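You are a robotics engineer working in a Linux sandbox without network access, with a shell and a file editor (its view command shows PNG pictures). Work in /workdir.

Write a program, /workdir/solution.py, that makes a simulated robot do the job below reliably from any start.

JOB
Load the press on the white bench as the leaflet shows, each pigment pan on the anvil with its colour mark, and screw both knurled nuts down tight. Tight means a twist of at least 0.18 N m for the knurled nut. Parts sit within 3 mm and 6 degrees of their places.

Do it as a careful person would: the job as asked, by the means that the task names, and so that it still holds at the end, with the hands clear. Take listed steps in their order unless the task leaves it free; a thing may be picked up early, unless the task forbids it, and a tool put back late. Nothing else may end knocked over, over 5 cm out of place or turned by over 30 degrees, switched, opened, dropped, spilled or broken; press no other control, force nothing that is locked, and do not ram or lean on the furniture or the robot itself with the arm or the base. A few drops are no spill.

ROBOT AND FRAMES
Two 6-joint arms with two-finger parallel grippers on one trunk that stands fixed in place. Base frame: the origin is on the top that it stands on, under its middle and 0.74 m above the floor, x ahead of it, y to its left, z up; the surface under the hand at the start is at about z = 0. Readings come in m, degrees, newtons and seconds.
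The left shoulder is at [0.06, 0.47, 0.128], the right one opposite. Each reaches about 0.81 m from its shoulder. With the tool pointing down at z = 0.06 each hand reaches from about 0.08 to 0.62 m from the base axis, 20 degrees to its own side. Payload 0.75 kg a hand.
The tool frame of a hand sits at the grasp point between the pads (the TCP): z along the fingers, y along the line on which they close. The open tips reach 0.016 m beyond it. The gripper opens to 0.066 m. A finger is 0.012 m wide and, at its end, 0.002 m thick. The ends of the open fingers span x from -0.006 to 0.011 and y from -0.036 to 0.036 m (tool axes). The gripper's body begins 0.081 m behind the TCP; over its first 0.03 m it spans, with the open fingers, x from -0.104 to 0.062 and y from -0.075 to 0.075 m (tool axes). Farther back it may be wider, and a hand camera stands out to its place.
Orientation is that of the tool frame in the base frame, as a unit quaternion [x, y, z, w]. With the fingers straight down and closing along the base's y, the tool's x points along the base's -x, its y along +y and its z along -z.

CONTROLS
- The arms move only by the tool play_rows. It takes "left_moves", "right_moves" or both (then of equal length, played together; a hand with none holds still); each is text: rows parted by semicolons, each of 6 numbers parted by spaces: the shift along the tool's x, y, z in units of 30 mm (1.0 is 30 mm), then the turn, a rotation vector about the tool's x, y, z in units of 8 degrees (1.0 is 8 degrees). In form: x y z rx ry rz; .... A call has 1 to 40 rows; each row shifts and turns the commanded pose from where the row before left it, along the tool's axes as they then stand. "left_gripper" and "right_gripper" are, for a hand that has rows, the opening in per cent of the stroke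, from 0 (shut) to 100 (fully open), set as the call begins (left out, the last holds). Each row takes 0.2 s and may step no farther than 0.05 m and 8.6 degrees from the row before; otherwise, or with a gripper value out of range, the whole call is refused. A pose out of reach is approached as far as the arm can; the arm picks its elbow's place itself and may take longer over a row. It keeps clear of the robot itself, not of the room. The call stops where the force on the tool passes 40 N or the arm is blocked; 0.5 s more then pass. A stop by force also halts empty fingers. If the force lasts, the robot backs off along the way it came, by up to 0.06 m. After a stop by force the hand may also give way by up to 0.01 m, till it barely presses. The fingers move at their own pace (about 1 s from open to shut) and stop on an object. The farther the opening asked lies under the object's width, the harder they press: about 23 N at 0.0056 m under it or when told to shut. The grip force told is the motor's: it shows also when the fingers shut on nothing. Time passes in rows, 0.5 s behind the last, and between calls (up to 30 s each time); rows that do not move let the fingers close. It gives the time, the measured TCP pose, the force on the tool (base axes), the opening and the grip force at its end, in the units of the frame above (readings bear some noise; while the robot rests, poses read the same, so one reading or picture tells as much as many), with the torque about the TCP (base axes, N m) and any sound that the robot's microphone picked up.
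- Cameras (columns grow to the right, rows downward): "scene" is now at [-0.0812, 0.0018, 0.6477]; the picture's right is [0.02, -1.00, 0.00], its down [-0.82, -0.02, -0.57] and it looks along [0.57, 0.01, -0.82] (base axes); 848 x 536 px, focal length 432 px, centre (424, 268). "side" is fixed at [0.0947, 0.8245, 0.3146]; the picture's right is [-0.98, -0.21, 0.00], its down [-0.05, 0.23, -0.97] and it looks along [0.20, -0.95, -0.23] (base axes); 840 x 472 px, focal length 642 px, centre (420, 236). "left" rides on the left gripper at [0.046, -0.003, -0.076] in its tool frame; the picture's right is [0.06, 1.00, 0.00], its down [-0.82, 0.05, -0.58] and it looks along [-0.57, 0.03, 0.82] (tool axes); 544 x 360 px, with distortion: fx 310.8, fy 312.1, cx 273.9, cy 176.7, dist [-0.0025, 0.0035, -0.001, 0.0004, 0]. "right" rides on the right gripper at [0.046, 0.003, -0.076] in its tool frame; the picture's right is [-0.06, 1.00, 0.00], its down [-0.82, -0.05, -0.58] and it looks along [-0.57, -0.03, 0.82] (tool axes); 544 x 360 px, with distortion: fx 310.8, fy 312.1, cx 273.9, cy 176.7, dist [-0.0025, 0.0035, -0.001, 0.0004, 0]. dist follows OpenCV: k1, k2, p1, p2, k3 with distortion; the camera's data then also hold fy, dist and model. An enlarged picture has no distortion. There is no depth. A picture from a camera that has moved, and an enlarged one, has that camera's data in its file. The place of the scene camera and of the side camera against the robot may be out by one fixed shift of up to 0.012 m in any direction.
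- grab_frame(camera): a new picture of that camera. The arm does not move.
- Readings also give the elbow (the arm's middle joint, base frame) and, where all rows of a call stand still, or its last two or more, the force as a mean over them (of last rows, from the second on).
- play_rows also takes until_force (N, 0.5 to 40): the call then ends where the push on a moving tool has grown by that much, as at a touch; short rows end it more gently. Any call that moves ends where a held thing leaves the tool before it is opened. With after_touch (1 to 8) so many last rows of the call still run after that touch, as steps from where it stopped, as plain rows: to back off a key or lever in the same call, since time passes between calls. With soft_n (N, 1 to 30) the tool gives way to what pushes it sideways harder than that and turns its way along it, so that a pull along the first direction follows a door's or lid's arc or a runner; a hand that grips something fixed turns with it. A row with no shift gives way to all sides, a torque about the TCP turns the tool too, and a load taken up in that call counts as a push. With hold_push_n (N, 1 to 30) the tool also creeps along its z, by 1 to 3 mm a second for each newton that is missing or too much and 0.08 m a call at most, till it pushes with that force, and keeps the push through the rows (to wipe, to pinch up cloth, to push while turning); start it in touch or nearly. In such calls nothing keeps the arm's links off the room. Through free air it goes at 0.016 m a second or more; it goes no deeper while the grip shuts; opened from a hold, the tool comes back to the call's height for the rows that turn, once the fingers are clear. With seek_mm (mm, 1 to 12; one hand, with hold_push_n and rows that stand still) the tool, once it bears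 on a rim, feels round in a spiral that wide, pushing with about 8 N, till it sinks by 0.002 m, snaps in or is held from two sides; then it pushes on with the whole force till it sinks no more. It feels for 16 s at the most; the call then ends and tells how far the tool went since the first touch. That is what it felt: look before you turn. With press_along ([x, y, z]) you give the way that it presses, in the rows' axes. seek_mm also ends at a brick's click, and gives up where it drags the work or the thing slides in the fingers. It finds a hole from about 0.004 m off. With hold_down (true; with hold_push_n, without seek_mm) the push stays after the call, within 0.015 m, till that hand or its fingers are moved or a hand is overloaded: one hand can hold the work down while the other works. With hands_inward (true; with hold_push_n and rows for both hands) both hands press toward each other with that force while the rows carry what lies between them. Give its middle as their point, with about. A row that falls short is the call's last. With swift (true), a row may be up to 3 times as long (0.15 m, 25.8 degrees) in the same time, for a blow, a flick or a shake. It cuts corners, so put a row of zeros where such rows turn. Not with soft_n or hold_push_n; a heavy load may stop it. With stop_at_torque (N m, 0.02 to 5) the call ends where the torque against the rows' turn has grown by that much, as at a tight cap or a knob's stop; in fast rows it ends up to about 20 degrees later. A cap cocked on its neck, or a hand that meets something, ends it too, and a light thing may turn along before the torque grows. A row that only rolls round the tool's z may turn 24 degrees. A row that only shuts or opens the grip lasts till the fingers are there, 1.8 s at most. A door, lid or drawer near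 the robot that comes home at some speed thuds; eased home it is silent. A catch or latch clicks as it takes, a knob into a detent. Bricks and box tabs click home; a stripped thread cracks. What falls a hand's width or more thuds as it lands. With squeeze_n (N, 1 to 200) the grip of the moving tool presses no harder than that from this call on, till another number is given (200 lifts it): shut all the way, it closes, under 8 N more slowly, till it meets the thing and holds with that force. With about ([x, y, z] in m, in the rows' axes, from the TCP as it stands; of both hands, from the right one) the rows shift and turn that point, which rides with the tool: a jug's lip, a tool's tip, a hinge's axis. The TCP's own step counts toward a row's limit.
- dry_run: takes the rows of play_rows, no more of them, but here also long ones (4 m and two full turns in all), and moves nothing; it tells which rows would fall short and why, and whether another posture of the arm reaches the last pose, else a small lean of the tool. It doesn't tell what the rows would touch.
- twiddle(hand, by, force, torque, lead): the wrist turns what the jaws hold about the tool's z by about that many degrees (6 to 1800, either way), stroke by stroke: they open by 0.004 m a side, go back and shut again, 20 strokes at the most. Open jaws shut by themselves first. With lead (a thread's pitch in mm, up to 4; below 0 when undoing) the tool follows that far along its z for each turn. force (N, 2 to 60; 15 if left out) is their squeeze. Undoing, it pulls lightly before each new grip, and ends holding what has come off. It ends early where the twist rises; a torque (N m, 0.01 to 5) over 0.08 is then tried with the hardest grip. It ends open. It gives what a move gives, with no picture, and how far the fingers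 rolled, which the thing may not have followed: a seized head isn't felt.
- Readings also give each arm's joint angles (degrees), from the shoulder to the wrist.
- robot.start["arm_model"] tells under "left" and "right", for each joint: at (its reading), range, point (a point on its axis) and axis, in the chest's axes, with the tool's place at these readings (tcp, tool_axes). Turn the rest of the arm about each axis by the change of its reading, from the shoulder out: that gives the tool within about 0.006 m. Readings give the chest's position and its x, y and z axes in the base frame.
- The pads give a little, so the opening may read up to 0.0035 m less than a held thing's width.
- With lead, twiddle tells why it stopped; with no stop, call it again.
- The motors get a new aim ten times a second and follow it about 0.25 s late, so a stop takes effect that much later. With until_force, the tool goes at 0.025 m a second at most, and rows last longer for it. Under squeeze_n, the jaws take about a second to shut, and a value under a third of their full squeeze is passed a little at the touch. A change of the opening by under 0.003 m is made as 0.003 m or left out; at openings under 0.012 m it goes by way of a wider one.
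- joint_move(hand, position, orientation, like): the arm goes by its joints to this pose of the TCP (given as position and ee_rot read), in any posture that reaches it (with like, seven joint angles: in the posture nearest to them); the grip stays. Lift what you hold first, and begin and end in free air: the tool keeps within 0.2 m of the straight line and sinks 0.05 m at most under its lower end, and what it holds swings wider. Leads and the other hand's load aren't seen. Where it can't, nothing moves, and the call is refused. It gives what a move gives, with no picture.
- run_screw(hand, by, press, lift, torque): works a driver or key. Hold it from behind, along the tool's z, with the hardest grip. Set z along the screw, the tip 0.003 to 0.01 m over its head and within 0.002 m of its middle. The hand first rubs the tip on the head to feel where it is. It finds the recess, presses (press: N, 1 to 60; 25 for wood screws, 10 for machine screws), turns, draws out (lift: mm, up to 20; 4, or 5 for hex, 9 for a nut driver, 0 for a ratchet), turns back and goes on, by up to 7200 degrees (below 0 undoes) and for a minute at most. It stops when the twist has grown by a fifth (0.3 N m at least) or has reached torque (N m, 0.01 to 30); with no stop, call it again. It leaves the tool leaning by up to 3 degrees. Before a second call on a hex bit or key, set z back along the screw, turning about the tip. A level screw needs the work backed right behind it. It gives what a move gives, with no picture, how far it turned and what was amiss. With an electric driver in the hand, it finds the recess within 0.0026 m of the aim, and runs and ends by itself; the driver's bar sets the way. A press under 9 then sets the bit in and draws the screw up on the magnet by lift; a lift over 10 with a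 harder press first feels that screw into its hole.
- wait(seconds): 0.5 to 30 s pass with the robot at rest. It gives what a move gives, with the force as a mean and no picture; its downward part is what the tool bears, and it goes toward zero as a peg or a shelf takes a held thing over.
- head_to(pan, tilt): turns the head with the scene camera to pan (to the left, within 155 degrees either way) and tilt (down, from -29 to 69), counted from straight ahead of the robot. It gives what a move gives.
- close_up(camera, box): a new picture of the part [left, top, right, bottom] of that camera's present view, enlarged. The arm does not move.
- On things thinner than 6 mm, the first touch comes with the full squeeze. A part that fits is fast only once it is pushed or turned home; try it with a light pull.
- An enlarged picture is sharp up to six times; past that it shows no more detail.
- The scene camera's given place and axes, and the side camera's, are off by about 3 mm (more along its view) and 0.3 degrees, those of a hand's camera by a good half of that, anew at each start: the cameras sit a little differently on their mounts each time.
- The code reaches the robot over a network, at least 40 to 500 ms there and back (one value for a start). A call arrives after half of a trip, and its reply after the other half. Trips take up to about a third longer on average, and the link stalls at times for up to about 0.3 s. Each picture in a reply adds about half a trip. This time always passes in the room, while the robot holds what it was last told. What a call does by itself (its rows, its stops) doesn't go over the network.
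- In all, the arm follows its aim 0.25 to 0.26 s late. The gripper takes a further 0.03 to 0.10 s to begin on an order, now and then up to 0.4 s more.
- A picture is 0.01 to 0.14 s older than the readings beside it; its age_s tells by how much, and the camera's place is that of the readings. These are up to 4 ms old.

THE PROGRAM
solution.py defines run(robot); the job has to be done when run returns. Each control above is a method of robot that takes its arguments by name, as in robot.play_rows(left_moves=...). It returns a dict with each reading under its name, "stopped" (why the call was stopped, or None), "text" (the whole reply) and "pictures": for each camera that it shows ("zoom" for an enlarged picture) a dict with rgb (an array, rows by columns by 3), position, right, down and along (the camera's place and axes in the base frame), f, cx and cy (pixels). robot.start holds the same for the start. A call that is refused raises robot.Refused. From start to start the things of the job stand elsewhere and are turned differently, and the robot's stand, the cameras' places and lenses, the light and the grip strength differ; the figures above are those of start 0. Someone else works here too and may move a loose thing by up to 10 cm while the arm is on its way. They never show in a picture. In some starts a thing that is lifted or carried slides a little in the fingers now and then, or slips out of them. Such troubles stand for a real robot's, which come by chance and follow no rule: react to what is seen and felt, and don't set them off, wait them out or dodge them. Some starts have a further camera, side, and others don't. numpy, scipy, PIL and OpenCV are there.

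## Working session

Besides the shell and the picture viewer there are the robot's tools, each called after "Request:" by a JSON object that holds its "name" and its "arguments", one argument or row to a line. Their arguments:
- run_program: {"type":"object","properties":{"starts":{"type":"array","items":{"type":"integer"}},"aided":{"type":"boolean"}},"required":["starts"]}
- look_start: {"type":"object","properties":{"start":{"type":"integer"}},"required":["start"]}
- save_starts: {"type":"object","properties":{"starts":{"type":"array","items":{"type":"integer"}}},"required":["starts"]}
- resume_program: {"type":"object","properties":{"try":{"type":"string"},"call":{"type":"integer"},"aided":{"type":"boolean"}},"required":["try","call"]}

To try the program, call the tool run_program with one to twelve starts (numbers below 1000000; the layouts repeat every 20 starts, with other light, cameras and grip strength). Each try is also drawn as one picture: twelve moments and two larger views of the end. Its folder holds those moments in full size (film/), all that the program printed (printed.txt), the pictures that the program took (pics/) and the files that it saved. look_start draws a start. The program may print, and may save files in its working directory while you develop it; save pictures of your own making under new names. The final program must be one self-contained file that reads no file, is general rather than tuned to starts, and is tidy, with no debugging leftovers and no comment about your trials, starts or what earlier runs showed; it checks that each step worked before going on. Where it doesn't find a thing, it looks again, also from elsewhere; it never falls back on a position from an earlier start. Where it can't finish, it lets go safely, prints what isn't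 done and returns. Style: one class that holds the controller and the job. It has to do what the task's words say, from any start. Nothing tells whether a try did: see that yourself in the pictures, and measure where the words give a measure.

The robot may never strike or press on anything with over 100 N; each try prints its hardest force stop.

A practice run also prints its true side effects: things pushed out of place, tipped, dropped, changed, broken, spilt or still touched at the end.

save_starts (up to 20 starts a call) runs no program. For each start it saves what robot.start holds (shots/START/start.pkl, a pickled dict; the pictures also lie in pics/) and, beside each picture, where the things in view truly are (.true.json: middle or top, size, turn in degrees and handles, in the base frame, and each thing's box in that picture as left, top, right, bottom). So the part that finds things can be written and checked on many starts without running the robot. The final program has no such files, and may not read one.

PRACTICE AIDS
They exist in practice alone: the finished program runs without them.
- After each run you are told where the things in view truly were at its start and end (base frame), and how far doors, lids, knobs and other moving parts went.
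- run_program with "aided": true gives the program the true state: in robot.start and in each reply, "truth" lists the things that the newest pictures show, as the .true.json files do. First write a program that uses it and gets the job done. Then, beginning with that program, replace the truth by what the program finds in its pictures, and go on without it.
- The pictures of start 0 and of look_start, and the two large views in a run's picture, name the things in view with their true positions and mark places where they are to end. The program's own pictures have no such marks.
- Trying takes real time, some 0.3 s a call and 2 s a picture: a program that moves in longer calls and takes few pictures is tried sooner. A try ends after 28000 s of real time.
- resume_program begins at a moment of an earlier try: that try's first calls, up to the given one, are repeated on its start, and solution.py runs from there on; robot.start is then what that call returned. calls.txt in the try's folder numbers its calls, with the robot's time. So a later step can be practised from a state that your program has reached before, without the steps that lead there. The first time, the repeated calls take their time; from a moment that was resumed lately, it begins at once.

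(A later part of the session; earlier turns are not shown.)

```bash
cd /workdir/dev; sed -n 1,520p p5_class.py
```

```text
# ---------------------------------------------------------------- the job

def part(name, width, grip, foot, entry, release, seat, slack, leeway, shade, face):
    """How a kind of part is handled and recognised.

    grip is the height of the finger ends on it; foot, entry, release and seat are the heights of its foot as
    supplied, on entering its slot, when let go and seated. slack is how near it must be brought, leeway how near it
    must be seen afterwards. shade is the colour that shows at the points of its face.
    """
    return Record(name=name, width=width, grip=grip, foot=foot, entry=entry, release=release, seat=seat,
                  slack=slack, leeway=leeway, shade=shade, face=face)


def disc(z, radii):
    return np.vstack([ring(0, z, radius, 12)[:, :3] for radius in radii])


def corners(half, low, high):
    return np.array(list(product((-half, half), (-half, half), (low, high))))


def strip(z):
    return np.array([(x, y, z) for x in (-66, -30, -20, 20, 30, 66) for y in (-7, 0, 7)])


PARTS = {
    "press": part("press", 72, 0, 0, 0, 0, 0, 0, 0, "dark", strip(BASE_TOP) + (0, 25, 0)),
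    "plate": part("guide plate", 36, 1.0, 13, 92, 48, 48, 0.5, 3.0, "tinted", strip(6)),
    "bar": part("pressure bar", 24, 2.0, 13, 92, 66, 66, 0.5, 3.0, "light", strip(10)),
    "collar": part("collar", 38, 13.0, 4, 26, 14, 14, 0.7, 3.0, "light", disc(22, (17,))),
    "pan": part("pan", 26, 1.0, 13, 22, 22, 22, 0.5, 2.1, "tinted", disc(4, (3, 6, 9))),
    "plunger": part("plunger", 12, 13.0, 4, 36, 33, 33, 0.6, 2.9, "brass", disc(8, (0, 5, 9))),
    "tile": part("tile", 25, 3.8, 10, 36, 33, 26, 0.7, 3.8, "light", disc(7, (3, 6, 9))),
    "nut": part("knurled nut", 28.5, 5.0, 4, 92, 84, 84, 0.45, 3.6, "dark", disc(15, (7, 9, 11))),
}
STEPS = ([(kind, x) for kind in ("pan", "collar", "tile", "plunger") for x in ANVILS]
         + [("plate", 0.0), ("bar", 0.0)] + [(kind, x) for x in POSTS for kind in ("nut", "tighten")]
         + [("tighten", POSTS[0])])
SURVEY_STRIPS = ((60, 500), (-220, 240), (-520, -80))
TRUNK = shape([ring(0, 0, 1, 1)], [], [solid(0, 0, 60, 60), solid(0, 0, 700, 35)], 700, 60)
SPARE_OPENING, TRAY_FLOOR, RIM_HEIGHT = 11.0, 4.0, 12.0
LEANS, STEEP_LEANS, LYING = (0, 8, -8, 16, -16, 24, -24), (48, -48, 56, -56, 64, -64, 72, -72), 45.0
# How successive aims differ, along and across the press: on entering a slot, and on the way down the posts.
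OFFSETS = ((0, 0), (0, 0), (1, 0), (-1, 0), (0, 1), (0, -1))
SHIFTS = ((0, 0), (1.2, 0), (-1.2, 0), (0, 1), (0, -1), (2, 0.6), (-2, -0.6),
          (0, 0), (2, -0.6), (-2, 0.6), (1, 0), (-1, 0))
# What a match must have: score and visible edges at least, surprise at most.
EXPECTED, STRAYED, INCIDENTAL = (0.42, 20, 55), (0.48, 40, 55), (0.6, 50, 16)
NUT_SEAT, NUT_FREE, PITCH = 76.0, 76.55, 1.25
TIGHT = 0.38  # N m as read, which leaves room for the wrist's friction


def belongs(thing, kind, slot):
    return thing.kind == kind and (kind != "pan" or thing.anvil == slot)


class Setback(Exception):
    """A step did not work out."""


class Lost(Setback):
    """A thing has to be found anew."""

    def __init__(self, thing, what="is not in sight"):
        super().__init__(f"the {thing.part.name} {what}")
        self.thing = thing


class PressLoader:
    """Keeps one joint estimate of the hands, cameras and things, and works through the leaflet with it."""

    def __init__(self, robot):
        self.robot = robot
        self.frames, self.covariance = [], np.zeros((0, 0))
        self.things, self.press, self.marks, self.steps = [], None, {}, list(STEPS)
        self.shapes, self.nut_heights, self.lost = dict(SHAPES), {}, {}
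        self.arms = [self.new_arm(name) for name in ("left", "right")]
        picture = robot.start["pictures"]["scene"]
        stated = make_view(picture).pose
        self.head = self.new_frame(stated, None, spread(7, 7, 0.35, 0.35), reading=stated)
        self.bench, self.untouched, self.suspects, self.refuted = None, None, [], []
        self.heading, self.surveys, self.insertions, self.snags = None, 0, 0, np.zeros((0, 3))

    def new_arm(self, name):
        start = self.robot.start
        reading = self.reading(start, name)
        arm = self.new_frame(reading, None, spread(5, 5, 2.5, 2.5), name=name, reading=reading, command=reading,
                             anchors=[], bias=np.zeros(6), opening=start[name + "_grip_width"] * 1000,
                             links=arm_links(start["arm_model"][name], np.array(start["chest position"]) * 1000),
                             held=None, parked=False, rising=False, wide=make_view(start["pictures"][name]))
        arm.camera = self.new_frame(inv(reading) @ arm.wide.pose, arm, spread(2, 2, 0.3, 0.3))
        return arm

    # ------------------------------------------------------------ the estimate

    def new_frame(self, pose, parent, covariance, **more):
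        frame = Record(pose=pose, parent=parent, cells=slice(len(self.covariance), len(self.covariance) + 6), **more)
        self.frames.append(frame)
        self.covariance = np.pad(self.covariance, (0, 6))
        self.loosen(frame, covariance)
        return frame

    def loosen(self, frame, covariance):
        self.covariance[frame.cells, frame.cells] += covariance

    def attach(self, frame, parent, pose, covariance):
        """Makes a frame ride on a parent from now on; the covariance is given in the frame's own axes."""
        frame.parent, frame.pose = parent, pose
        self.covariance[frame.cells], self.covariance[:, frame.cells] = 0, 0
        axes = np.kron(np.eye(2), pose[:3, :3])
        self.loosen(frame, axes @ covariance @ axes.T)

    def equate(self, frame, source):
        """Gives a frame the pose and the very same error as another one."""
        frame.pose, frame.reading = source.pose, source.reading
        self.covariance[frame.cells] = self.covariance[source.cells]
        self.covariance[:, frame.cells] = self.covariance[:, source.cells]

    def recall(self, arm):
        """An arm's error goes with its posture, so it is much as it was for the nearest earlier picture."""
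        def apart(anchor):
            gone = twist_between(anchor.reading, reading)
            return 0.012 * norm(gone[:3]) + 0.025 * np.degrees(norm(gone[3:]))

        reading, anchor = arm.reading, None
        if arm.anchors:
            anchor = min(arm.anchors, key=apart)
            self.equate(arm, anchor)
            self.follow(arm, reading)
            shift = min(0.15 + apart(anchor), 3)
            self.loosen(arm, spread(shift, 0.7 * shift, 0.29 * shift, 0.2 * shift))
        if anchor is None or apart(anchor) > 0.4:
            anchor = self.new_frame(arm.pose, None, 0)
            arm.anchors.append(anchor)
        self.equate(anchor, arm)

    def where(self, frame):
        return np.eye(4) if frame is None else self.where(frame.parent) @ frame.pose

    def relation(self, camera, frame):
        """The frame as the camera should see it, with that pose's derivative and covariance."""
        pose = self.where(frame)
        slope = np.zeros((6, len(self.covariance)))
        for link, sign in ((frame, 1), (camera, -1)):
            while link is not None:
                axes = pose[:3, :3].T @ self.where(link.parent)[:3, :3]
                lever = (inv(pose) @ self.where(link))[:3, 3]
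                slope[:, link.cells] += sign * np.block([[axes, np.cross(lever, axes.T).T], [0 * axes, axes]])
                link = link.parent
        return inv(self.where(camera)) @ pose, slope, slope @ self.covariance @ slope.T

    def covers(self, camera, thing):
        """The other things that may hide some of this one, as the camera sees them."""
        back = inv(self.where(camera))
        centre = (back @ self.where(thing))[:3, 3]
        found = self.nuts_on(back @ thing.pose) if thing is self.press else []
        for other in self.things:
            pose = back @ self.where(other)
            apart = norm(np.cross(pose[:3, 3], centre)) / norm(centre)
            if other is not thing and apart < other.body.radius + other.body.height + thing.body.radius + 20:
                found.append((other.body, pose))
        return found

    def nuts_on(self, press_pose):
        return [(SHAPES["nut"], press_pose @ standing(slot, 0, self.nut_height(slot))) for slot in self.nut_heights]

    def observe(self, camera, view, frame, body, covers=(), demands=EXPECTED):
        """Matches a shape in a picture; a good match corrects the whole estimate."""
        guess, slope, covariance = self.relation(camera, frame)
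        covariance += doubt(view, body, guess)
        found = fit(view, body, guess, covariance, covers)
        if found.score < demands[0] * body.clear or found.seen < demands[1] or found.surprise > demands[2]:
            return False
        gain = self.covariance @ slope.T @ inv(covariance)
        change = gain @ step_of(inv(guess) @ found.pose)
        self.covariance -= gain @ (covariance - inv(inv(covariance) + found.information)) @ gain.T
        self.covariance = (self.covariance + self.covariance.T) / 2
        for each in self.frames:
            each.pose = moved(each.pose, change[each.cells])
        return True

    def sees(self, camera, view, thing, demands=EXPECTED):
        return self.observe(camera, view, thing, thing.body, self.covers(camera, thing), demands)

    @staticmethod
    def follow(frame, reading):
        """Carries a frame along with its reading, whose error is taken to stay as it was."""
        frame.pose = rigid(frame.pose[:3, :3] @ frame.reading[:3, :3].T @ reading[:3, :3],
                           frame.pose[:3, 3] + reading[:3, 3] - frame.reading[:3, 3])
        frame.reading = reading

    # ------------------------------------------------------------ moving

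    @staticmethod
    def reading(reply, name):
        rotation = Rotation.from_quat(reply[name + "_ee_rot"]).as_matrix()
        return rigid(rotation, np.array(reply[name + "_position"]) * 1000)

    def note(self, reply):
        for arm in self.arms:
            self.follow(arm, self.reading(reply, arm.name))
            arm.opening = reply[arm.name + "_grip_width"] * 1000
            arm.twist = -np.dot(reply[arm.name + "_ft_torque"], arm.reading[:3, 2])
        return reply

    @staticmethod
    def as_read(arm, pose):
        """What the arm would read with its hand truly at that pose."""
        return rigid(arm.reading[:3, :3] @ arm.pose[:3, :3].T @ pose[:3, :3],
                     pose[:3, 3] + arm.reading[:3, 3] - arm.pose[:3, 3])

    def play(self, arm, commands, opening=None, **options):
        """Plays commanded poses as rows; tells whether all of them ran."""
        poses = [arm.command]
        for command in commands:
            poses += straight(poses[-1], command, 45)
        rows = [step_of(inv(a) @ b) / np.repeat([30, np.radians(8)], 3) for a, b in zip(poses, poses[1:])]
        if opening is not None:
            options[arm.name + "_gripper"] = float(np.clip(100 * opening / FULL_OPENING, 0, 100))
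        arm.parked = False
        for first in range(0, len(rows), 40):
            options[arm.name + "_moves"] = ";".join(" ".join(f"{v:.5f}" for v in row) for row in rows[first:first + 40])
            reply = self.note(self.robot.play_rows(**options))
            if reply["stopped"] or any("out of reach" in key for key in reply):
                arm.command, arm.bias = arm.reading, np.zeros(6)
                return False
        arm.command = poses[-1]
        return True

    def move(self, arm, poses, opening=None, **options):
        """Takes the hand through true poses; tells whether it got through."""
        return self.play(arm, self.commands_for(arm, poses + poses[-1:]), opening, **options)

    def commands_for(self, arm, poses):
        """Commands for true poses; where the hand turns from sinking to rising or back, so does the joints' lead."""
        commands, last = [], arm.pose
        for pose in poses:
            climb = pose[2, 3] - last[2, 3]
            if abs(climb) > 0.9 and (climb > 0) != arm.rising:
                arm.rising = climb > 0
                commands.append(led(arm.links, self.aim(arm, last), UP if arm.rising else DOWN))
            commands.append(led(arm.links, self.aim(arm, pose), UP if arm.rising else DOWN))
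            last = pose
        return commands

    def aim(self, arm, pose):
        """What to command for a true pose, with the bias that earlier misses have built up."""
        return moved(within_reach(arm.links, self.as_read(arm, pose), LEAST_BEND), arm.bias)

    def approach(self, arm, goal, lift=12.0):
        """Comes to a pose from above, so that the joints' friction acts alike each time."""
        height = arm.pose[2, 3] - goal[2, 3]
        poses = [raised(goal, h) for h in np.arange(height, lift + 5, -12)]
        if norm(arm.pose[:2, 3] - goal[:2, 3]) > 6:
            top = raised(arm.pose, max(0, lift - height))
            poses = [top] + straight(top, raised(goal, max(height, lift)), 15) + poses
        commands, aim = self.commands_for(arm, poses), self.aim(arm, goal)
        commands += [led(arm.links, aim, UP, lift)] * 2
        commands += [led(arm.links, aim, DOWN, share * lift) for share in (0.95, 0.65, 0.4, 0.2, 0.08, 0, 0)]
        arm.rising = False
        self.play(arm, commands)

    def set_grip(self, arm, opening):
        for _ in range(3):
            if self.play(arm, [arm.command] * 3, opening):
                return

    def comfortable(self, arm, pose):
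        """The pose, drawn in and tilted up as far as the elbow and the wrist need it."""
        read = self.as_read(arm, pose)
        near = within_reach(arm.links, read, EASY_BEND - 3)
        excess = max(posture(arm.links, near)[1] - MOST_PITCH, 0)
        return swing(arm.links, shifted(pose, (near - read)[:3, 3]), (0, 0, 0, excess))

    def route(self, arm, goal):
        """Up, across and down, high enough to clear the press where it lies near the way."""
        start, floor = arm.pose, 70.0
        hang = TIP_Z + (arm.held.part.grip + 3 if arm.held else 0)
        if self.press is None:
            floor = 150.0
        else:
            way = np.linspace(start[:3, 3], goal[:3, 3], 30) * (1, 1, 0)
            nearest = distance_to(apply(inv(self.press.pose), way), self.press.body.solids).min()
            if nearest < (125 if arm.held and not arm.held.body.round else 90):
                floor = POST_TOP + (28 if ("bar", 0.0) in self.steps else 40)
        level = max(start[2, 3], goal[2, 3], floor + hang)
        first, last = raised(start, level - start[2, 3]), raised(goal, level - goal[2, 3])
        stride = 22 if arm.held else 35
        poses = (straight(start, first, 15) + [first] + swung(arm.links, first, last, stride) + [last]
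                 + straight(last, goal, 15))
        return [self.comfortable(arm, pose) for pose in poses]

    def travel(self, arm, goal, opening=None):
        for _ in range(4):
            arm.command, arm.bias = moved(arm.command, -0.3 * arm.bias), np.zeros(6)
            arrived = self.move(arm, self.route(arm, goal), opening)
            self.check_hold(arm)
            if arrived:
                return
        raise Setback(f"the {arm.name} arm is stopped on its way")

    def park(self, arm):
        if not arm.parked:
            side = np.sign(arm.links.shoulder[1])
            grip = inv(arm.held.pose) if arm.held else holding(0, 0)
            self.travel(arm, standing(260, 390 * side, 225, -0.38 * side) @ grip)
            arm.parked = True

    def park_others(self, arm):
        for other in self.arms:
            if other is not arm:
                self.park(other)

    @staticmethod
    def miss(arm, goal):
        """What the finger ends lack to their goal, as a twist."""
        tip = rigid(None, (TIP_MIDDLE, 0, TIP_Z))
        return twist_between(arm.pose @ tip, goal @ tip)

    def correct(self, arm, goal, gains):
        limits = np.repeat([15, 0.08], 3)
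        arm.bias = np.clip(arm.bias + gains * twist_between(arm.pose, goal), -limits, limits)

    def settle(self, arm, goal, sideways, upward, yaw=2.0, tries=15):
        """Approaches a pose again and again, each time allowing for the last miss."""
        pressed = 0
        for attempt in range(tries):
            self.approach(arm, goal)
            self.check_hold(arm)
            miss, gain = self.miss(arm, goal), max(0.9 - 0.25 * attempt, 0.35)
            worst = max(norm(miss[:2]) / sideways, abs(miss[2]) / upward,
                        np.degrees(norm(miss[3:5])) / 1.2, np.degrees(abs(miss[5])) / yaw)
            if worst < 1 + 0.13 * max(0, attempt - 4):
                return
            if miss[2] < -max(upward, 1.5) and pressed > 4:
                ends = [on_finger((TIP_MIDDLE, 1, TIP_Z), side, arm.opening) for side in (-1, 1)]
                self.snags = np.vstack([self.snags, apply(arm.pose, ends * 15)])
                raise Setback(f"the {arm.name} hand is held up")
            pressed = pressed - gain * miss[2] if miss[2] < -max(upward, 1.5) else 0
            self.correct(arm, goal, gain)
        if worst > 3:
            raise Setback(f"the {arm.name} hand does not come to its place")

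    def lower(self, arm, goal, stride, push=6.0, steering=0.4):
        """Goes down to a pose in short steps until it is there or held up; gives the height that is left."""
        level = height = -self.miss(arm, goal)[2]
        while height > 0.4 and height - level < (2.5 if height < 1.5 else push):
            self.correct(arm, raised(goal, height), steering * np.array([1, 1, 0, 1, 1, 1]))
            step = min(stride, max(height, 1.0))
            level, arm.rising = level - step, False
            aims = [self.aim(arm, raised(goal, level + share * step)) for share in (0.5, 0, 0)]
            going = self.play(arm, [led(arm.links, aim, DOWN) for aim in aims])
            height = -self.miss(arm, goal)[2]
            if not going:
                break
        return height

    def rise(self, arm, height):
        """Lifts what the hand holds, or draws the empty hand back along its fingers."""
        top = raised(arm.pose, height) if arm.held else arm.pose @ standing(z=-height)
        self.move(arm, [self.comfortable(arm, pose) for pose in straight(arm.pose, top, 8)])

    # ------------------------------------------------------------ looking

    def enlarged(self, name, wide, camera, points):
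        """A close-up of the part of the present view that holds these points."""
        pixels = project(wide, apply(inv(self.where(camera)), points))
        low, high = np.clip(pixels.min(0), 0, wide.size - 40), np.clip(pixels.max(0), 40, wide.size)
        box = [int(v) for v in np.r_[low, np.maximum(high, low + 40)]]
        return make_view(self.robot.close_up(camera=name, box=box)["pictures"]["zoom"])

    def photograph(self, arm, points=None):
        self.recall(arm)
        if points is not None:
            return self.enlarged(arm.name, arm.wide, arm.camera, points)
        arm.wide = make_view(self.robot.grab_frame(camera=arm.name)["pictures"][arm.name])
        return arm.wide

    def hand_view(self, arm, points=None):
        view = self.photograph(arm, points)
        mask_fingers(view, inv(arm.camera.pose), arm.opening)
        return view

    def find_fingers(self, arm):
        """Refines how the camera sits on the hand, from the dark fingers against the brightest of some backgrounds."""
        start, brightest = arm.pose, 0
        for count, turn in enumerate((0, 40, -40, 80, -80)):
            self.travel(arm, standing(*start[:3, 3], np.radians(turn)) @ rigid(start[:3, :3]))
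            picture = self.robot.grab_frame(camera=arm.name)["pictures"][arm.name]
            brightest = np.maximum(brightest, picture["rgb"])
            view, fingers = make_view(dict(picture, rgb=brightest)), fingers_shape(arm.opening)
            if count > 1 and self.observe(arm.camera, view, arm, fingers, (), (1.0 - 0.1 * count, 50, 60)):
                return

    def close_view(self, arm, thing):
        """An enlarged picture of a round thing, or else a whole one."""
        if not thing.body.round:
            return self.hand_view(arm)
        return self.hand_view(arm, apply(self.where(thing), corners(thing.body.radius + 7, 0, thing.body.height)))

    def shows(self, arm, view, thing):
        """Whether so much of a thing should be in a picture that it cannot be missed."""
        pose = self.relation(arm.camera, thing)[0]
        return traced(view, thing.body, pose, self.covers(arm.camera, thing)).weights.sum() > 45

    def look(self, arm, thing):
        """Measures a thing and the things around it from the hand's camera."""
        view = self.hand_view(arm)
        if not self.sees(arm.camera, view, thing) and (thing is not self.press or self.shows(arm, view, thing)):
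            self.loosen(thing, spread(6, 2, 0, 3))
            self.loosen(arm, spread(1.5, 1.5, 0.7, 0.7))
            demands = STRAYED if thing is self.press else EXPECTED
            if not (self.sees(arm.camera, view, thing, demands)
                    or self.sees(arm.camera, self.close_view(arm, thing), thing, demands)):
                raise Lost(thing)
        self.look_around(arm, view, thing)

    def look_around(self, arm, view, thing=None):
        eye = self.where(arm.camera)[:3, 3]
        for other in sorted(self.things, key=lambda t: norm(self.where(t)[:3, 3] - eye))[:8]:
            if other is not thing and other.parent is None:
                self.sees(arm.camera, view, other, INCIDENTAL)
        return view

    def look_closely(self, arm, thing):
        if not self.sees(arm.camera, self.close_view(arm, thing), thing):
            self.look(arm, thing)

    def measure_held(self, arm):
        """Measures how the thing sits in the fingers, in which it may have slid; tells whether all seems well."""
        view = self.close_view(arm, arm.held)
        for shift, turn in ((0.5, 1.0), (3, 8)):
            self.loosen(arm.held, np.diag(np.r_[shift, 0.05, shift, np.radians([0.2, turn, 0.1])] ** 2))
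            if self.sees(arm.camera, view, arm.held) or not self.shows(arm, view, arm.held):
                return True
        return False

    def check_hold(self, arm):
        thing = arm.held
        if thing and arm.opening < 0.3 * thing.part.width:
            self.let_go(arm)
            raise Lost(thing, "has slipped out of the fingers")

    def flat_guesses(self, eye, view, kind):
        """Where in a picture a part of this kind may be standing on the bench or in a tray."""
        body = self.shapes[kind]
        ray = eye[:3, :3] @ np.r_[(view.size / 2 - view.centre) / view.focal, 1]
        middle = eye[:3, 3] - ray * eye[2, 3] / ray[2]
        turns = (0,) if body.round else np.radians(np.arange(0, 360 if kind == "press" else 180, 2.5))
        plane = inv(eye) @ standing(middle[0], middle[1], PARTS[kind].foot)
        return [pose for _, pose in search(view, body, plane, 290, turns, 7 if body.round else 2)]

    def fallen_guesses(self, eye, view, kind):
        """Where a lost part may be lying aslant: a round one where the bench has changed, a long one on the press."""
        if kind not in self.lost or self.press is None:
            return []
        body, found = FALLEN_SHAPES[kind], []
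        centres, radius, depths, count = self.suspects, 25, (0,), 4
        if not body.round:
            centres, radius, depths, count = [apply(self.press.pose, (0, 0, 45))], 110, np.linspace(-0.12, 0.12, 9), 16
            found = self.flat_guesses(eye, view, kind)
        for centre in centres:
            if (np.abs(project(view, apply(inv(eye), centre)) / view.size - 0.5) < 0.45).all():
                poses = [inv(eye) @ shifted(attitude, centre + depth * (eye[:3, 3] - centre))
                         for attitude in attitudes(body, yaw_of(self.lost[kind])) for depth in depths]
                found += [pose for _, pose in rummage(view, body, poses, radius, 2)[:count]]
        return found

    def sighting(self, camera, view, kind, guess, fallen):
        """How well a part of this kind, at about the guessed pose, explains a picture."""
        body, expected = (FALLEN_SHAPES if fallen else self.shapes)[kind], PARTS[kind]
        eye, seen = self.where(camera), guess
        for _ in range(2 + fallen):
            covers = self.nuts_on(seen) if kind == "press" else ()
            prior = (guess, spread(12, 12, 12, 4)) if fallen else (seen, spread(3, 5, 1, 3))
            match = refine(view, body, seen, *prior, covers)
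            seen = match.pose
        pose, towards = eye @ seen, inv(seen)[:3, 3]
        if not fallen:
            ray = pose[:3, 3] - eye[:3, 3]
            pose = standing(*(eye[:3, 3] + ray * (expected.foot - eye[2, 3]) / ray[2]), yaw_of(pose))
        if tilt_of(pose) <= LYING:
            colour, mottle = colour_at(view, seen, expected.face)
        elif body.round and body.walls:
            colour, mottle = colour_at(view, seen, flank(body, towards))[0], None
        else:
            return None
        suits = expected.shade in shades(colour, mottle) or kind == "press" and len(self.steps) < len(STEPS)
        whole = match.seen / shown(body, level_edges(body, towards), seen, covers)[:, 10].sum()
        score = match.score - 0.08 * sum(norm((pose - other)[:3, 3]) < 15 for other in self.refuted)
        if not (score > 0.45 and whole > 0.7 and suits and -20 < pose[2, 3] < POST_TOP + 25):
            return None
        return Record(score=score * min(whole, 1) - 0.12 * fallen, pose=pose, fallen=fallen, colour=colour,
                      camera=camera, view=view)

    def sightings(self, pictures, kind):
        """Everything in these pictures that looks like a part of this kind, the best first."""
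        found = [self.sighting(camera, view, kind, guess, fallen) for camera, view in pictures
                 for fallen, guesses in ((False, self.flat_guesses), (True, self.fallen_guesses))
                 for guess in guesses(self.where(camera), view, kind)]
        return sorted(filter(None, found), key=lambda each: -each.score)

    def overlook(self, place):
        """Takes the nearer free hand to where it has a good view of a place, and tells which one that is."""
        arm = min(self.arms, key=lambda a: (a.held is not None, norm(place[:2, 3] - a.links.shoulder[:2])))
        self.park_others(arm)
        heading = bearing(arm.links, place[:3, 3]) + (0.6, -0.6, 0)[self.surveys % 3]
        self.travel(arm, standing(*place[:2, 3], POST_TOP + 40, heading) @ standing(-20) @ holding(0, 0), FULL_OPENING)
        return arm

    def viewpoints(self):
        """Sets of pictures of the bench: first from the head, then from the hands."""
        for arm in self.arms:
            self.park(arm)
        for pan, tilt in ((0, 58), (8, 63)):
            self.note(self.robot.head_to(pan=pan, tilt=tilt))
            wide = make_view(self.robot.grab_frame(camera="scene")["pictures"]["scene"])
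            self.follow(self.head, wide.pose)
```

```bash
cd /workdir/dev; sed -n 520,880p p5_class.py
```

```text
            self.follow(self.head, wide.pose)
            self.bench = Record(view=wide, eye=self.head.pose, white=np.percentile(wide.rgb, 75, axis=(0, 1)))
            if pan == 0:
                self.untouched = self.untouched or wide
                self.suspects = changes(wide, self.untouched, 25)
            regions = [[(x, y, 10) for x in (90, 520) for y in ys] for ys in SURVEY_STRIPS]
            yield [(self.head, self.enlarged("scene", wide, self.head, region)) for region in regions]
        for place in list(self.lost.values()):
            arm = self.overlook(place)
            yield [(arm.camera, self.look_around(arm, self.hand_view(arm)))]
        for arm in [arm for arm in self.arms if not arm.held]:
            side = np.sign(arm.links.shoulder[1])
            self.park_others(arm)
            for x, y in ((230, 330), (230, 150), (120, 230), (200, 20)):
                self.travel(arm, standing(x, y * side, 190, -0.3 * side) @ holding(0, -10), FULL_OPENING)
                yield [(arm.camera, self.look_around(arm, self.hand_view(arm)))]

    def is_over(self, thing, kind, pose):
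        """Whether a part at this pose would be within the outline of a thing."""
        points = apply(pose, [(0, 0, 0)] if SHAPES[kind].round else [(x, 0, 0) for x in (-70, 0, 70)])
        local = apply(inv(self.where(thing)), points)
        local[:, 2] = thing.body.solids[0].low + 1
        return distance_to(local, thing.body.solids).max() < 3

    def is_doubled(self, kind, pose, camera, ignored=None):
        """Whether a part that is seen at this pose is in line with a known one of its kind."""
        places = [self.where(thing) for thing in self.things if thing.kind == kind and thing is not ignored]
        if self.press:
            places += [self.slot_pose(slot, PARTS[kind].seat) for each, slot in STEPS
                       if each == kind and (each, slot) not in self.steps]
        middle, eye = (0, 0, SHAPES[kind].height / 2), self.where(camera)[:3, 3]
        ray = apply(pose, middle) - eye
        return any(norm(np.cross(apply(place, middle) - eye, ray)) < 13 * norm(ray) for place in places)

    def anvil_for(self, colour):
        """The anvil whose mark has this colour, if there is one."""
        return next((x for x, hue in self.marks.items() if abs(wrapped(hue_of(colour) - hue)) < 0.65), None)

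    def is_new(self, kind, sighting):
        """Whether what was sighted can be a part that is lacking."""
        if kind == "pan":
            anvil = self.anvil_for(sighting.colour)
            if (kind, anvil) not in self.steps or any(belongs(thing, kind, anvil) for thing in self.things):
                return False
        covered = not sighting.fallen and any(self.is_over(thing, kind, sighting.pose) for thing in self.things)
        return self.lacking(kind) and not covered and not self.is_doubled(kind, sighting.pose, sighting.camera)

    def survey(self):
        """Looks for the press and all parts that are not known."""
        self.surveys += 1
        for pictures in self.viewpoints():
            for kind in filter(self.lacking, PARTS):
                for each in self.sightings(pictures, kind):
                    if self.is_new(kind, each):
                        self.adopt(kind, each)
            if not any(self.lacking(kind) for kind in PARTS):
                return
        if self.press is None:
            raise Setback("the press is not to be found")

    def lacking(self, kind):
        wanted = 1 if kind == "press" else sum(step[0] == kind for step in self.steps)
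        return kind in PARTS and wanted > sum(thing.kind == kind for thing in self.things)

    def new_thing(self, kind, pose, parent, covariance):
        """A thing is grounded while it stands level off the press, and stray if it had to be found again."""
        return self.new_frame(pose, parent, covariance, kind=kind, body=self.shapes[kind], part=PARTS[kind],
                              origin=None, rest=None, grounded=False, stray=False)

    def adopt(self, kind, sighting):
        self.lost.pop(kind, None)
        covariance = spread(10, 10, 8, 3) if sighting.fallen else spread(10, 0.2, 0.1, 3)
        thing = self.new_thing(kind, sighting.pose, None, covariance)
        thing.sighted, thing.anvil = sighting.pose, self.anvil_for(sighting.colour)
        thing.stray, thing.grounded = self.surveys > 1, self.surveys == 1
        self.things.append(thing)
        if kind == "press":
            self.adopt_press(thing, sighting)
            return
        if tilt_of(thing.pose) > LYING:
            thing.body = FALLEN_SHAPES[kind]
        self.sees(sighting.camera, sighting.view, thing)
        self.loosen(thing, spread(0.5, 1.2, 0.4, 0))
        if thing.stray:
            ray = thing.pose[:3, 3] - self.where(sighting.camera)[:3, 3]
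            ray = np.r_[ray / norm(ray), 0, 0, 0]
            rested = moved(thing.pose, ray * (TRAY_FLOOR - self.heights(thing).min()) / ray[2])
            if sighting.fallen and thing.body.round and not self.is_over(self.press, kind, rested):
                thing.pose = rested
            self.loosen(thing, np.outer(ray, ray) * 9 ** 2 + spread(0, 0, 4, 0))

    def inspect(self, thing):
        """Finds out from close by how a part lies that has fallen or been moved; tells which hand has looked."""
        arm = self.overlook(thing.pose)
        self.look(arm, thing)
        self.loosen(thing, spread(2, 2, 2, 1))
        if (not self.sees(arm.camera, self.close_view(arm, thing), thing) or self.heights(thing).min() < -10
                or self.is_doubled(thing.kind, thing.pose, arm.camera, thing)):
            raise Lost(thing)
        if tilt_of(thing.pose) > LYING:
            heading = np.arctan2(thing.pose[1, 2], thing.pose[0, 2])
            thing.pose = slanting(thing.pose[:3, 3], heading, np.radians(tilt_of(thing.pose)))
        unsure = 2.5 if not thing.body.round else 16 if thing.body.height < 10 else 8
        thing.grounded = (tilt_of(thing.pose) < unsure and thing.pose[2, 3] < 18
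                          and not self.is_over(self.press, thing.kind, thing.pose))
        if thing.grounded and thing.body.round:
            self.attach(thing, None, standing(*thing.pose[:3, 3], yaw_of(thing.pose)), spread(3, 4, 0.3, 1))
            self.look_closely(arm, thing)
        self.mark_snags(arm, thing)
        return arm

    def heights(self, thing):
        return apply(self.where(thing), thing.body.edges[:, :3])[:, 2]

    def mark_snags(self, arm, thing):
        """Notes the edges that show around a thing, such as a tray's rim, for the finger ends to keep off."""
        steps, eye, back = np.arange(-39, 40, 1.5), self.where(arm.camera), inv(thing.pose)
        points = np.array(list(product(steps, steps, [0]))) + (*thing.pose[:2, 3], self.heights(thing).min())
        own = hidden(apply(back, points), apply(back, eye[:3, 3]), thing.body.solids, 2.5)
        marked = points[ridges(arm.wide, apply(inv(eye), points)) & ~own]
        self.snags = np.vstack([self.snags, marked + (0, 0, RIM_HEIGHT)])

    def level_out(self, arm, thing):
        """A round stray that stands upright must be on the bench, in a tray, or on one of its stands."""
        around = ring(0, 0, thing.part.width / 2 + 12, 12)[:, :3]
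        bare = self.bareness(apply(thing.pose, around)) > 0.6
        level = 0.0 if bare else min((0.0, TRAY_FLOOR, thing.part.foot), key=lambda z: abs(z - thing.pose[2, 3]))
        if abs(level - thing.pose[2, 3]) < (8 if bare else 4):
            self.attach(thing, None, standing(*thing.pose[:2, 3], level, yaw_of(thing.pose)), spread(2, 0.6, 0.3, 1))
            self.look_closely(arm, thing)

    def adopt_press(self, press, sighting):
        """Reads the colour marks at first sight; later the press is known not to have turned round."""
        self.press, view = press, sighting.view
        if self.heading is not None and abs(wrapped(yaw_of(press.pose) - self.heading)) > np.pi / 2:
            press.pose = press.pose @ standing(yaw=np.pi)
        self.sees(sighting.camera, view, press)
        if self.heading is None:
            pose = inv(self.where(sighting.camera)) @ press.pose
            for x in ANVILS:
                patches = [disc(BASE_TOP, (1, 2.5)) + (x + along, MARK_Y, 0) for along in (-9, 0, 9)]
                self.marks[x] = hue_of(max((colour_at(view, pose, patch)[0] for patch in patches), key=np.ptp))

    def forget(self, thing):
        self.things = [other for other in self.things if other is not thing]
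        if thing is self.press:
            self.press, self.heading = None, yaw_of(thing.pose)

    # ------------------------------------------------------------ planning

    def clearance(self, tool, opening, ignored):
        """The least distance between the hand and anything but the ignored thing."""
        points = apply(tool, hand_points(round(opening)))
        lowest, best = points[:, 2].min(), 40.0
        if points[hand_points(round(opening))[:, 2] < -20, 2].min() < 12:
            return 0.0
        for body, pose in [(t.body, self.where(t)) for t in self.things if t is not ignored] + [(TRUNK, np.eye(4))]:
            solids = [s for s in body.solids if s.high + pose[2, 3] > lowest + 0.5]
            if solids and norm(pose[:2, 3] - tool[:2, 3]) < body.radius + 260:
                near = points[points[:, 2] < pose[2, 3] + body.height + best]
                best = distance_to(apply(inv(pose), near), solids).min(initial=best)
        return best

    def awkwardness(self, arm, tool, thing, opening=None):
        """What speaks against holding or touching a thing with the tool there."""
        read = self.as_read(arm, tool)
        bend, pitch, roll = posture(arm.links, read)
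        high = within_reach(arm.links, raised(read, 150 - read[2, 3]), EASY_BEND)
        _, high_pitch, high_roll = posture(arm.links, high)
        if (bend < LEAST_BEND + 3 or bend > 155 or pitch < 20 or max(pitch, high_pitch) > MOST_PITCH
                or max(abs(roll), abs(high_roll), abs(np.degrees(swivel(arm.links, tool)))) > 163):
            return np.inf
        opening = opening or thing.part.width + SPARE_OPENING
        gap = min(self.clearance(self.comfortable(arm, raised(tool, h)) if h else tool, opening, thing)
                  for h in ((0, 35, 70) if bend < 50 else (0,)))
        if gap <= 1.5:
            return np.inf
        strain = (max(0, 56 - bend) / 14) ** 2 + (roll / 220) ** 2 + 20 * tool[2, 1] ** 2
        return strain + (8 / gap) ** 2 + 0.2 * at_finger_ends(self.snags, tool, opening)

    def stance(self, arm, thing, place, grip):
        """The best of the poses in which the thing can be held at a place, as its cost and the thing's pose."""
        turns = range(0, 360, 15) if tilt_of(place) <= LYING else (-15, 0, 15, 165, 180, 195)
        poses = [place @ standing(yaw=np.radians(turn)) for turn in (turns if thing.body.round else (0, 180))]
        return min(((self.awkwardness(arm, pose @ grip, thing), pose) for pose in poses), key=lambda item: item[0])

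    def carry_plan(self, thing, source, target):
        """The best way for one hand to take a thing from one place to another."""
        best = Record(cost=np.inf)
        height, lying = thing.part.grip + (thing.kind == "pan" and thing.parent is not None), tilt_of(source) > LYING
        for lean, arm in product(STEEP_LEANS if lying else LEANS, self.arms):
            cost, grip = (lean / 14) ** 2 + 0.2 * (lean < 0), holding(height, lean)
            if lying:
                cost, grip = (abs(lean) + 30 - tilt_of(source)) ** 2 / 200, holding_aslant(thing.body, lean)
            if cost < best.cost:
                cost += self.stance(arm, thing, target, tipped(grip) @ grip)[0]
            if cost < best.cost:
                more, pose = self.stance(arm, thing, source, grip)
                if cost + more < best.cost:
                    best = Record(cost=cost + more, arm=arm, grip=grip, turn=yaw_of(inv(source) @ pose))
        return best

    def bareness(self, points):
        """The share of these points at which the bench's own top shows."""
        view = self.bench.view
        rgb = lookup(view.rgb, project(view, apply(inv(self.bench.eye), points))[None])[0] / self.bench.white
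        return np.mean((rgb.min(1) > 0.4) & (rgb.max(1) < 1.22 * rgb.min(1)))

    def elbowroom(self, thing, place):
        """Gaps from the room that a thing and the fingers need at a place to the other things, and its bareness."""
        half = (thing.body.radius + 12, thing.part.width / 2 + 20)
        points = apply(place, list(product(np.linspace(-half[0], half[0], 15), np.linspace(-half[1], half[1], 5), [0])))
        gaps = [distance_to(apply(inv(self.where(other)), points + (0, 0, 12)), other.body.solids)
                for other in self.things if other is not thing]
        return np.min(gaps + [norm(points, axis=1) - 65], axis=0), self.bareness(points)

    def resting_places(self, thing):
        """Free places on the bench where one hand can leave a thing for the other, the roomiest first."""
        yaws, found = (0,) if thing.body.round else np.radians((0, 45, 90, 135)), []
        for x, y, yaw in product(range(130, 300, 20), range(-100, 101, 25), yaws):
            place = standing(x, y, 0, yaw)
            gaps, bareness = self.elbowroom(thing, place)
            if gaps.min() > 10 and bareness == 1:
                found.append((min(gaps.min(), 50) - 0.15 * (x + abs(y)), place))
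        return [place for _, place in sorted(found, key=lambda item: -item[0])[:4]]

    def shifting_plan(self, thing, places):
        """How to carry a lying part, as it lies, to where there is room to set it upright."""
        best, source = Record(cost=np.inf), self.where(thing)
        for place, yaw in product(places[:2], np.radians(range(0, 360, 30))):
            laid = slanting(place[:3, 3] + (0, 0, thing.body.radius), yaw, np.radians(tilt_of(source)))
            laid = laid @ standing(z=-thing.body.height / 3)
            later = self.carry_plan(thing, laid, place).cost
            for arm, lean in product(self.arms, (90, -90, 108, -108, 124, -124)) if later < best.cost else ():
                grip = holding_aslant(thing.body, lean)
                (first, pose), (second, rest) = (self.stance(arm, thing, each, grip) for each in (source, laid))
                if first + second + later < best.cost:
                    best = Record(cost=first + second + later, arm=arm, grip=grip, turn=yaw_of(inv(source) @ pose),
                                  rest=rest)
        return best

    def plan(self, thing, slot):
        """The next carry of a thing: to its place on the press, or to the bench, where it is taken anew."""
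        source, target = self.where(thing), self.slot_pose(slot, thing.part.release)
        best = self.carry_plan(thing, source, target) if tilt_of(source) <= LYING else Record(cost=np.inf)
        best.rest = None
        lowest = best.cost - 3.5
        for place in self.resting_places(thing) if lowest > 0.8 else ():
            first = self.carry_plan(thing, source, place)
            if first.cost < lowest:
                second = self.carry_plan(thing, place, target)
                if first.cost + second.cost < lowest:
                    best, best.rest, lowest = first, place, first.cost + second.cost - 0.3
        if best.cost == np.inf and tilt_of(source) > LYING:
            best = self.shifting_plan(thing, self.resting_places(thing))
        return best

    def slot_pose(self, slot, height):
        return self.press.pose @ standing(slot, 0, height)

    # ------------------------------------------------------------ handling

    def pick(self, arm, thing, grip, turn):
        """Closes in on a thing with two looks, grips it and lifts it."""
        thing.pose = thing.pose @ standing(yaw=turn)
        opening = thing.part.width + SPARE_OPENING
        above = self.heights(thing).max() - apply(self.where(thing) @ grip, (TIP_MIDDLE, 0, TIP_Z))[2] + 7
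        self.travel(arm, self.where(thing) @ grip @ standing(z=-43 - above), opening)
        self.loosen(thing, spread(2, 0.3, 0.1, 1))
        self.look(arm, thing)
        self.settle(arm, raised(self.where(thing) @ grip, 12 if thing.kind == "plunger" else above), 1.5, 2.0)
        self.look_closely(arm, thing)
        if thing.stray and thing.grounded and thing.body.round:
            self.level_out(arm, thing)
        if thing.grounded:
            thing.origin = standing(*thing.pose[:3, 3], yaw_of(thing.pose))
        self.settle(arm, self.where(thing) @ grip, 1.1, 0.6 if thing.kind in ("pan", "tile") else 1.1)
        self.set_grip(arm, 0)
        if not thing.part.width - 4.5 < arm.opening < thing.part.width + 2.5:
            self.set_grip(arm, max(opening, arm.opening + 6))
            raise Lost(thing)
        pose = inv(arm.pose) @ self.where(thing)
        pose[1, 3] = 0
        self.attach(thing, arm, pose, spread(0.6, 0.6, 1.0, 1.5))
        arm.held, thing.tries, thing.grounded, thing.stray = thing, 0, False, False
        self.rise(arm, 35)
        self.check_hold(arm)

    def let_go(self, arm):
        thing, arm.held = arm.held, None
        self.attach(thing, None, self.where(thing), spread(1.5, 1.5, 2, 2))
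        self.set_grip(arm, thing.part.width + SPARE_OPENING)

    def hold_at(self, arm, place):
        """The tool's pose that puts the held thing at a place."""
        return place @ inv(arm.held.pose)

    def put_down(self, arm, place):
        """Lowers the held thing till it bears on its place, and looks at it after letting go."""
        thing, grip, level, lying = arm.held, inv(arm.held.pose), place[2, 3], tilt_of(place) > LYING
        if not lying:
            place = self.stance(arm, thing, place, tipped(grip) @ grip)[1] @ tipped(grip)
            place = raised(place, thing.body.radius * sin(np.radians(tilt_of(place))))
        self.travel(arm, raised(self.hold_at(arm, place), 45))
        self.measure_held(arm)
        self.look_around(arm, self.hand_view(arm), thing)
        self.settle(arm, raised(self.hold_at(arm, place), 12), 2, 2)
        self.lower(arm, raised(self.hold_at(arm, place), -10), 2.5)
        self.play(arm, [raised(arm.command, 4.5)] * 2)
        self.let_go(arm)
        if lying:
            self.loosen(thing, spread(3, 1, 3, 3))
        else:
            self.attach(thing, None, standing(*thing.pose[:2, 3], level, yaw_of(thing.pose)), spread(3, 0.4, 0.2, 2))
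            thing.body = SHAPES[thing.kind]
        thing.grounded, thing.stray = not lying, lying
        self.rise(arm, 45)
        self.look(arm, thing)

    def put_back(self, arm):
        """Sets the held part down where it was meant to rest, where it was taken, or else where there is room."""
        thing = arm.held
        places = [place for place in (thing.rest, thing.origin) if place is not None] or self.resting_places(thing)
        if not places:
            raise Setback(f"there is no room for the {thing.part.name}")
        self.put_down(arm, places[0])

    def draw_clear(self, thing):
        """Bears on the top of a part that leaves no room for the fingers, and draws it to where there is more."""
        def openness(shift):
            gaps, bareness = self.elbowroom(thing, standing(*(place[:2, 3] + shift[:2]), 0, yaw_of(place)))
            return 3 * np.mean(np.clip(gaps, -2, 4)) / 6 + bareness - 0.003 * norm(shift)

        place, opening = self.where(thing), 3 if thing.body.round else 47
        turns, top = range(0, 360, 30) if thing.body.round else (90, 270), thing.part.face[0, 2]
        touches = [standing(yaw=np.radians(turn)) @ holding(top, lean) for turn in turns for lean in LEANS]
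        cost, arm, touch = min(((self.awkwardness(arm, place @ touch, thing, opening) + touch[2, 0] ** 2, arm, touch)
                                for arm in self.arms for touch in touches), key=lambda item: item[0])
        if cost == np.inf or not thing.stray or tilt_of(place) > LYING:
            raise Lost(thing, "lies where no hand can take it to its place")
        shift = max((point[:3] for far in (20, 30, 40) for point in ring(0, 0, far, 16)), key=openness)
        self.park_others(arm)
        self.travel(arm, raised(place @ touch, 50), FULL_OPENING)
        self.look(arm, thing)
        self.set_grip(arm, opening)
        self.settle(arm, raised(self.where(thing) @ touch, 10), 2, 2)
        self.lower(arm, raised(self.where(thing) @ touch, -10), 2.5)
        self.play(arm, straight(arm.command, shifted(arm.command, shift), 4))
        raise Lost(thing, "had to be drawn clear")

    def turn_over(self, thing):
        """Takes an overturned part aslant, tips it past its edge low over the bench and lets it fall over."""
        grip, source, best = holding(thing.part.grip + 1, -36), self.where(thing), Record(cost=np.inf)
        for arm, turn, place in product(self.arms, np.radians((-120, -90, -60, 60, 90, 120)), self.resting_places(thing)):
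            heading = bearing(arm.links, source[:3, 3]) + turn
            tool = standing(*place[:2, 3], 56, bearing(arm.links, place[:3, 3]) + turn) @ holding(0, 78)
            cost = (self.awkwardness(arm, standing(*source[:3, 3], heading) @ grip, thing)
                    + self.awkwardness(arm, tool, thing))
            if cost < best.cost:
                best = Record(cost=cost, arm=arm, turn=heading - yaw_of(source), tool=tool)
        if best.cost == np.inf:
```

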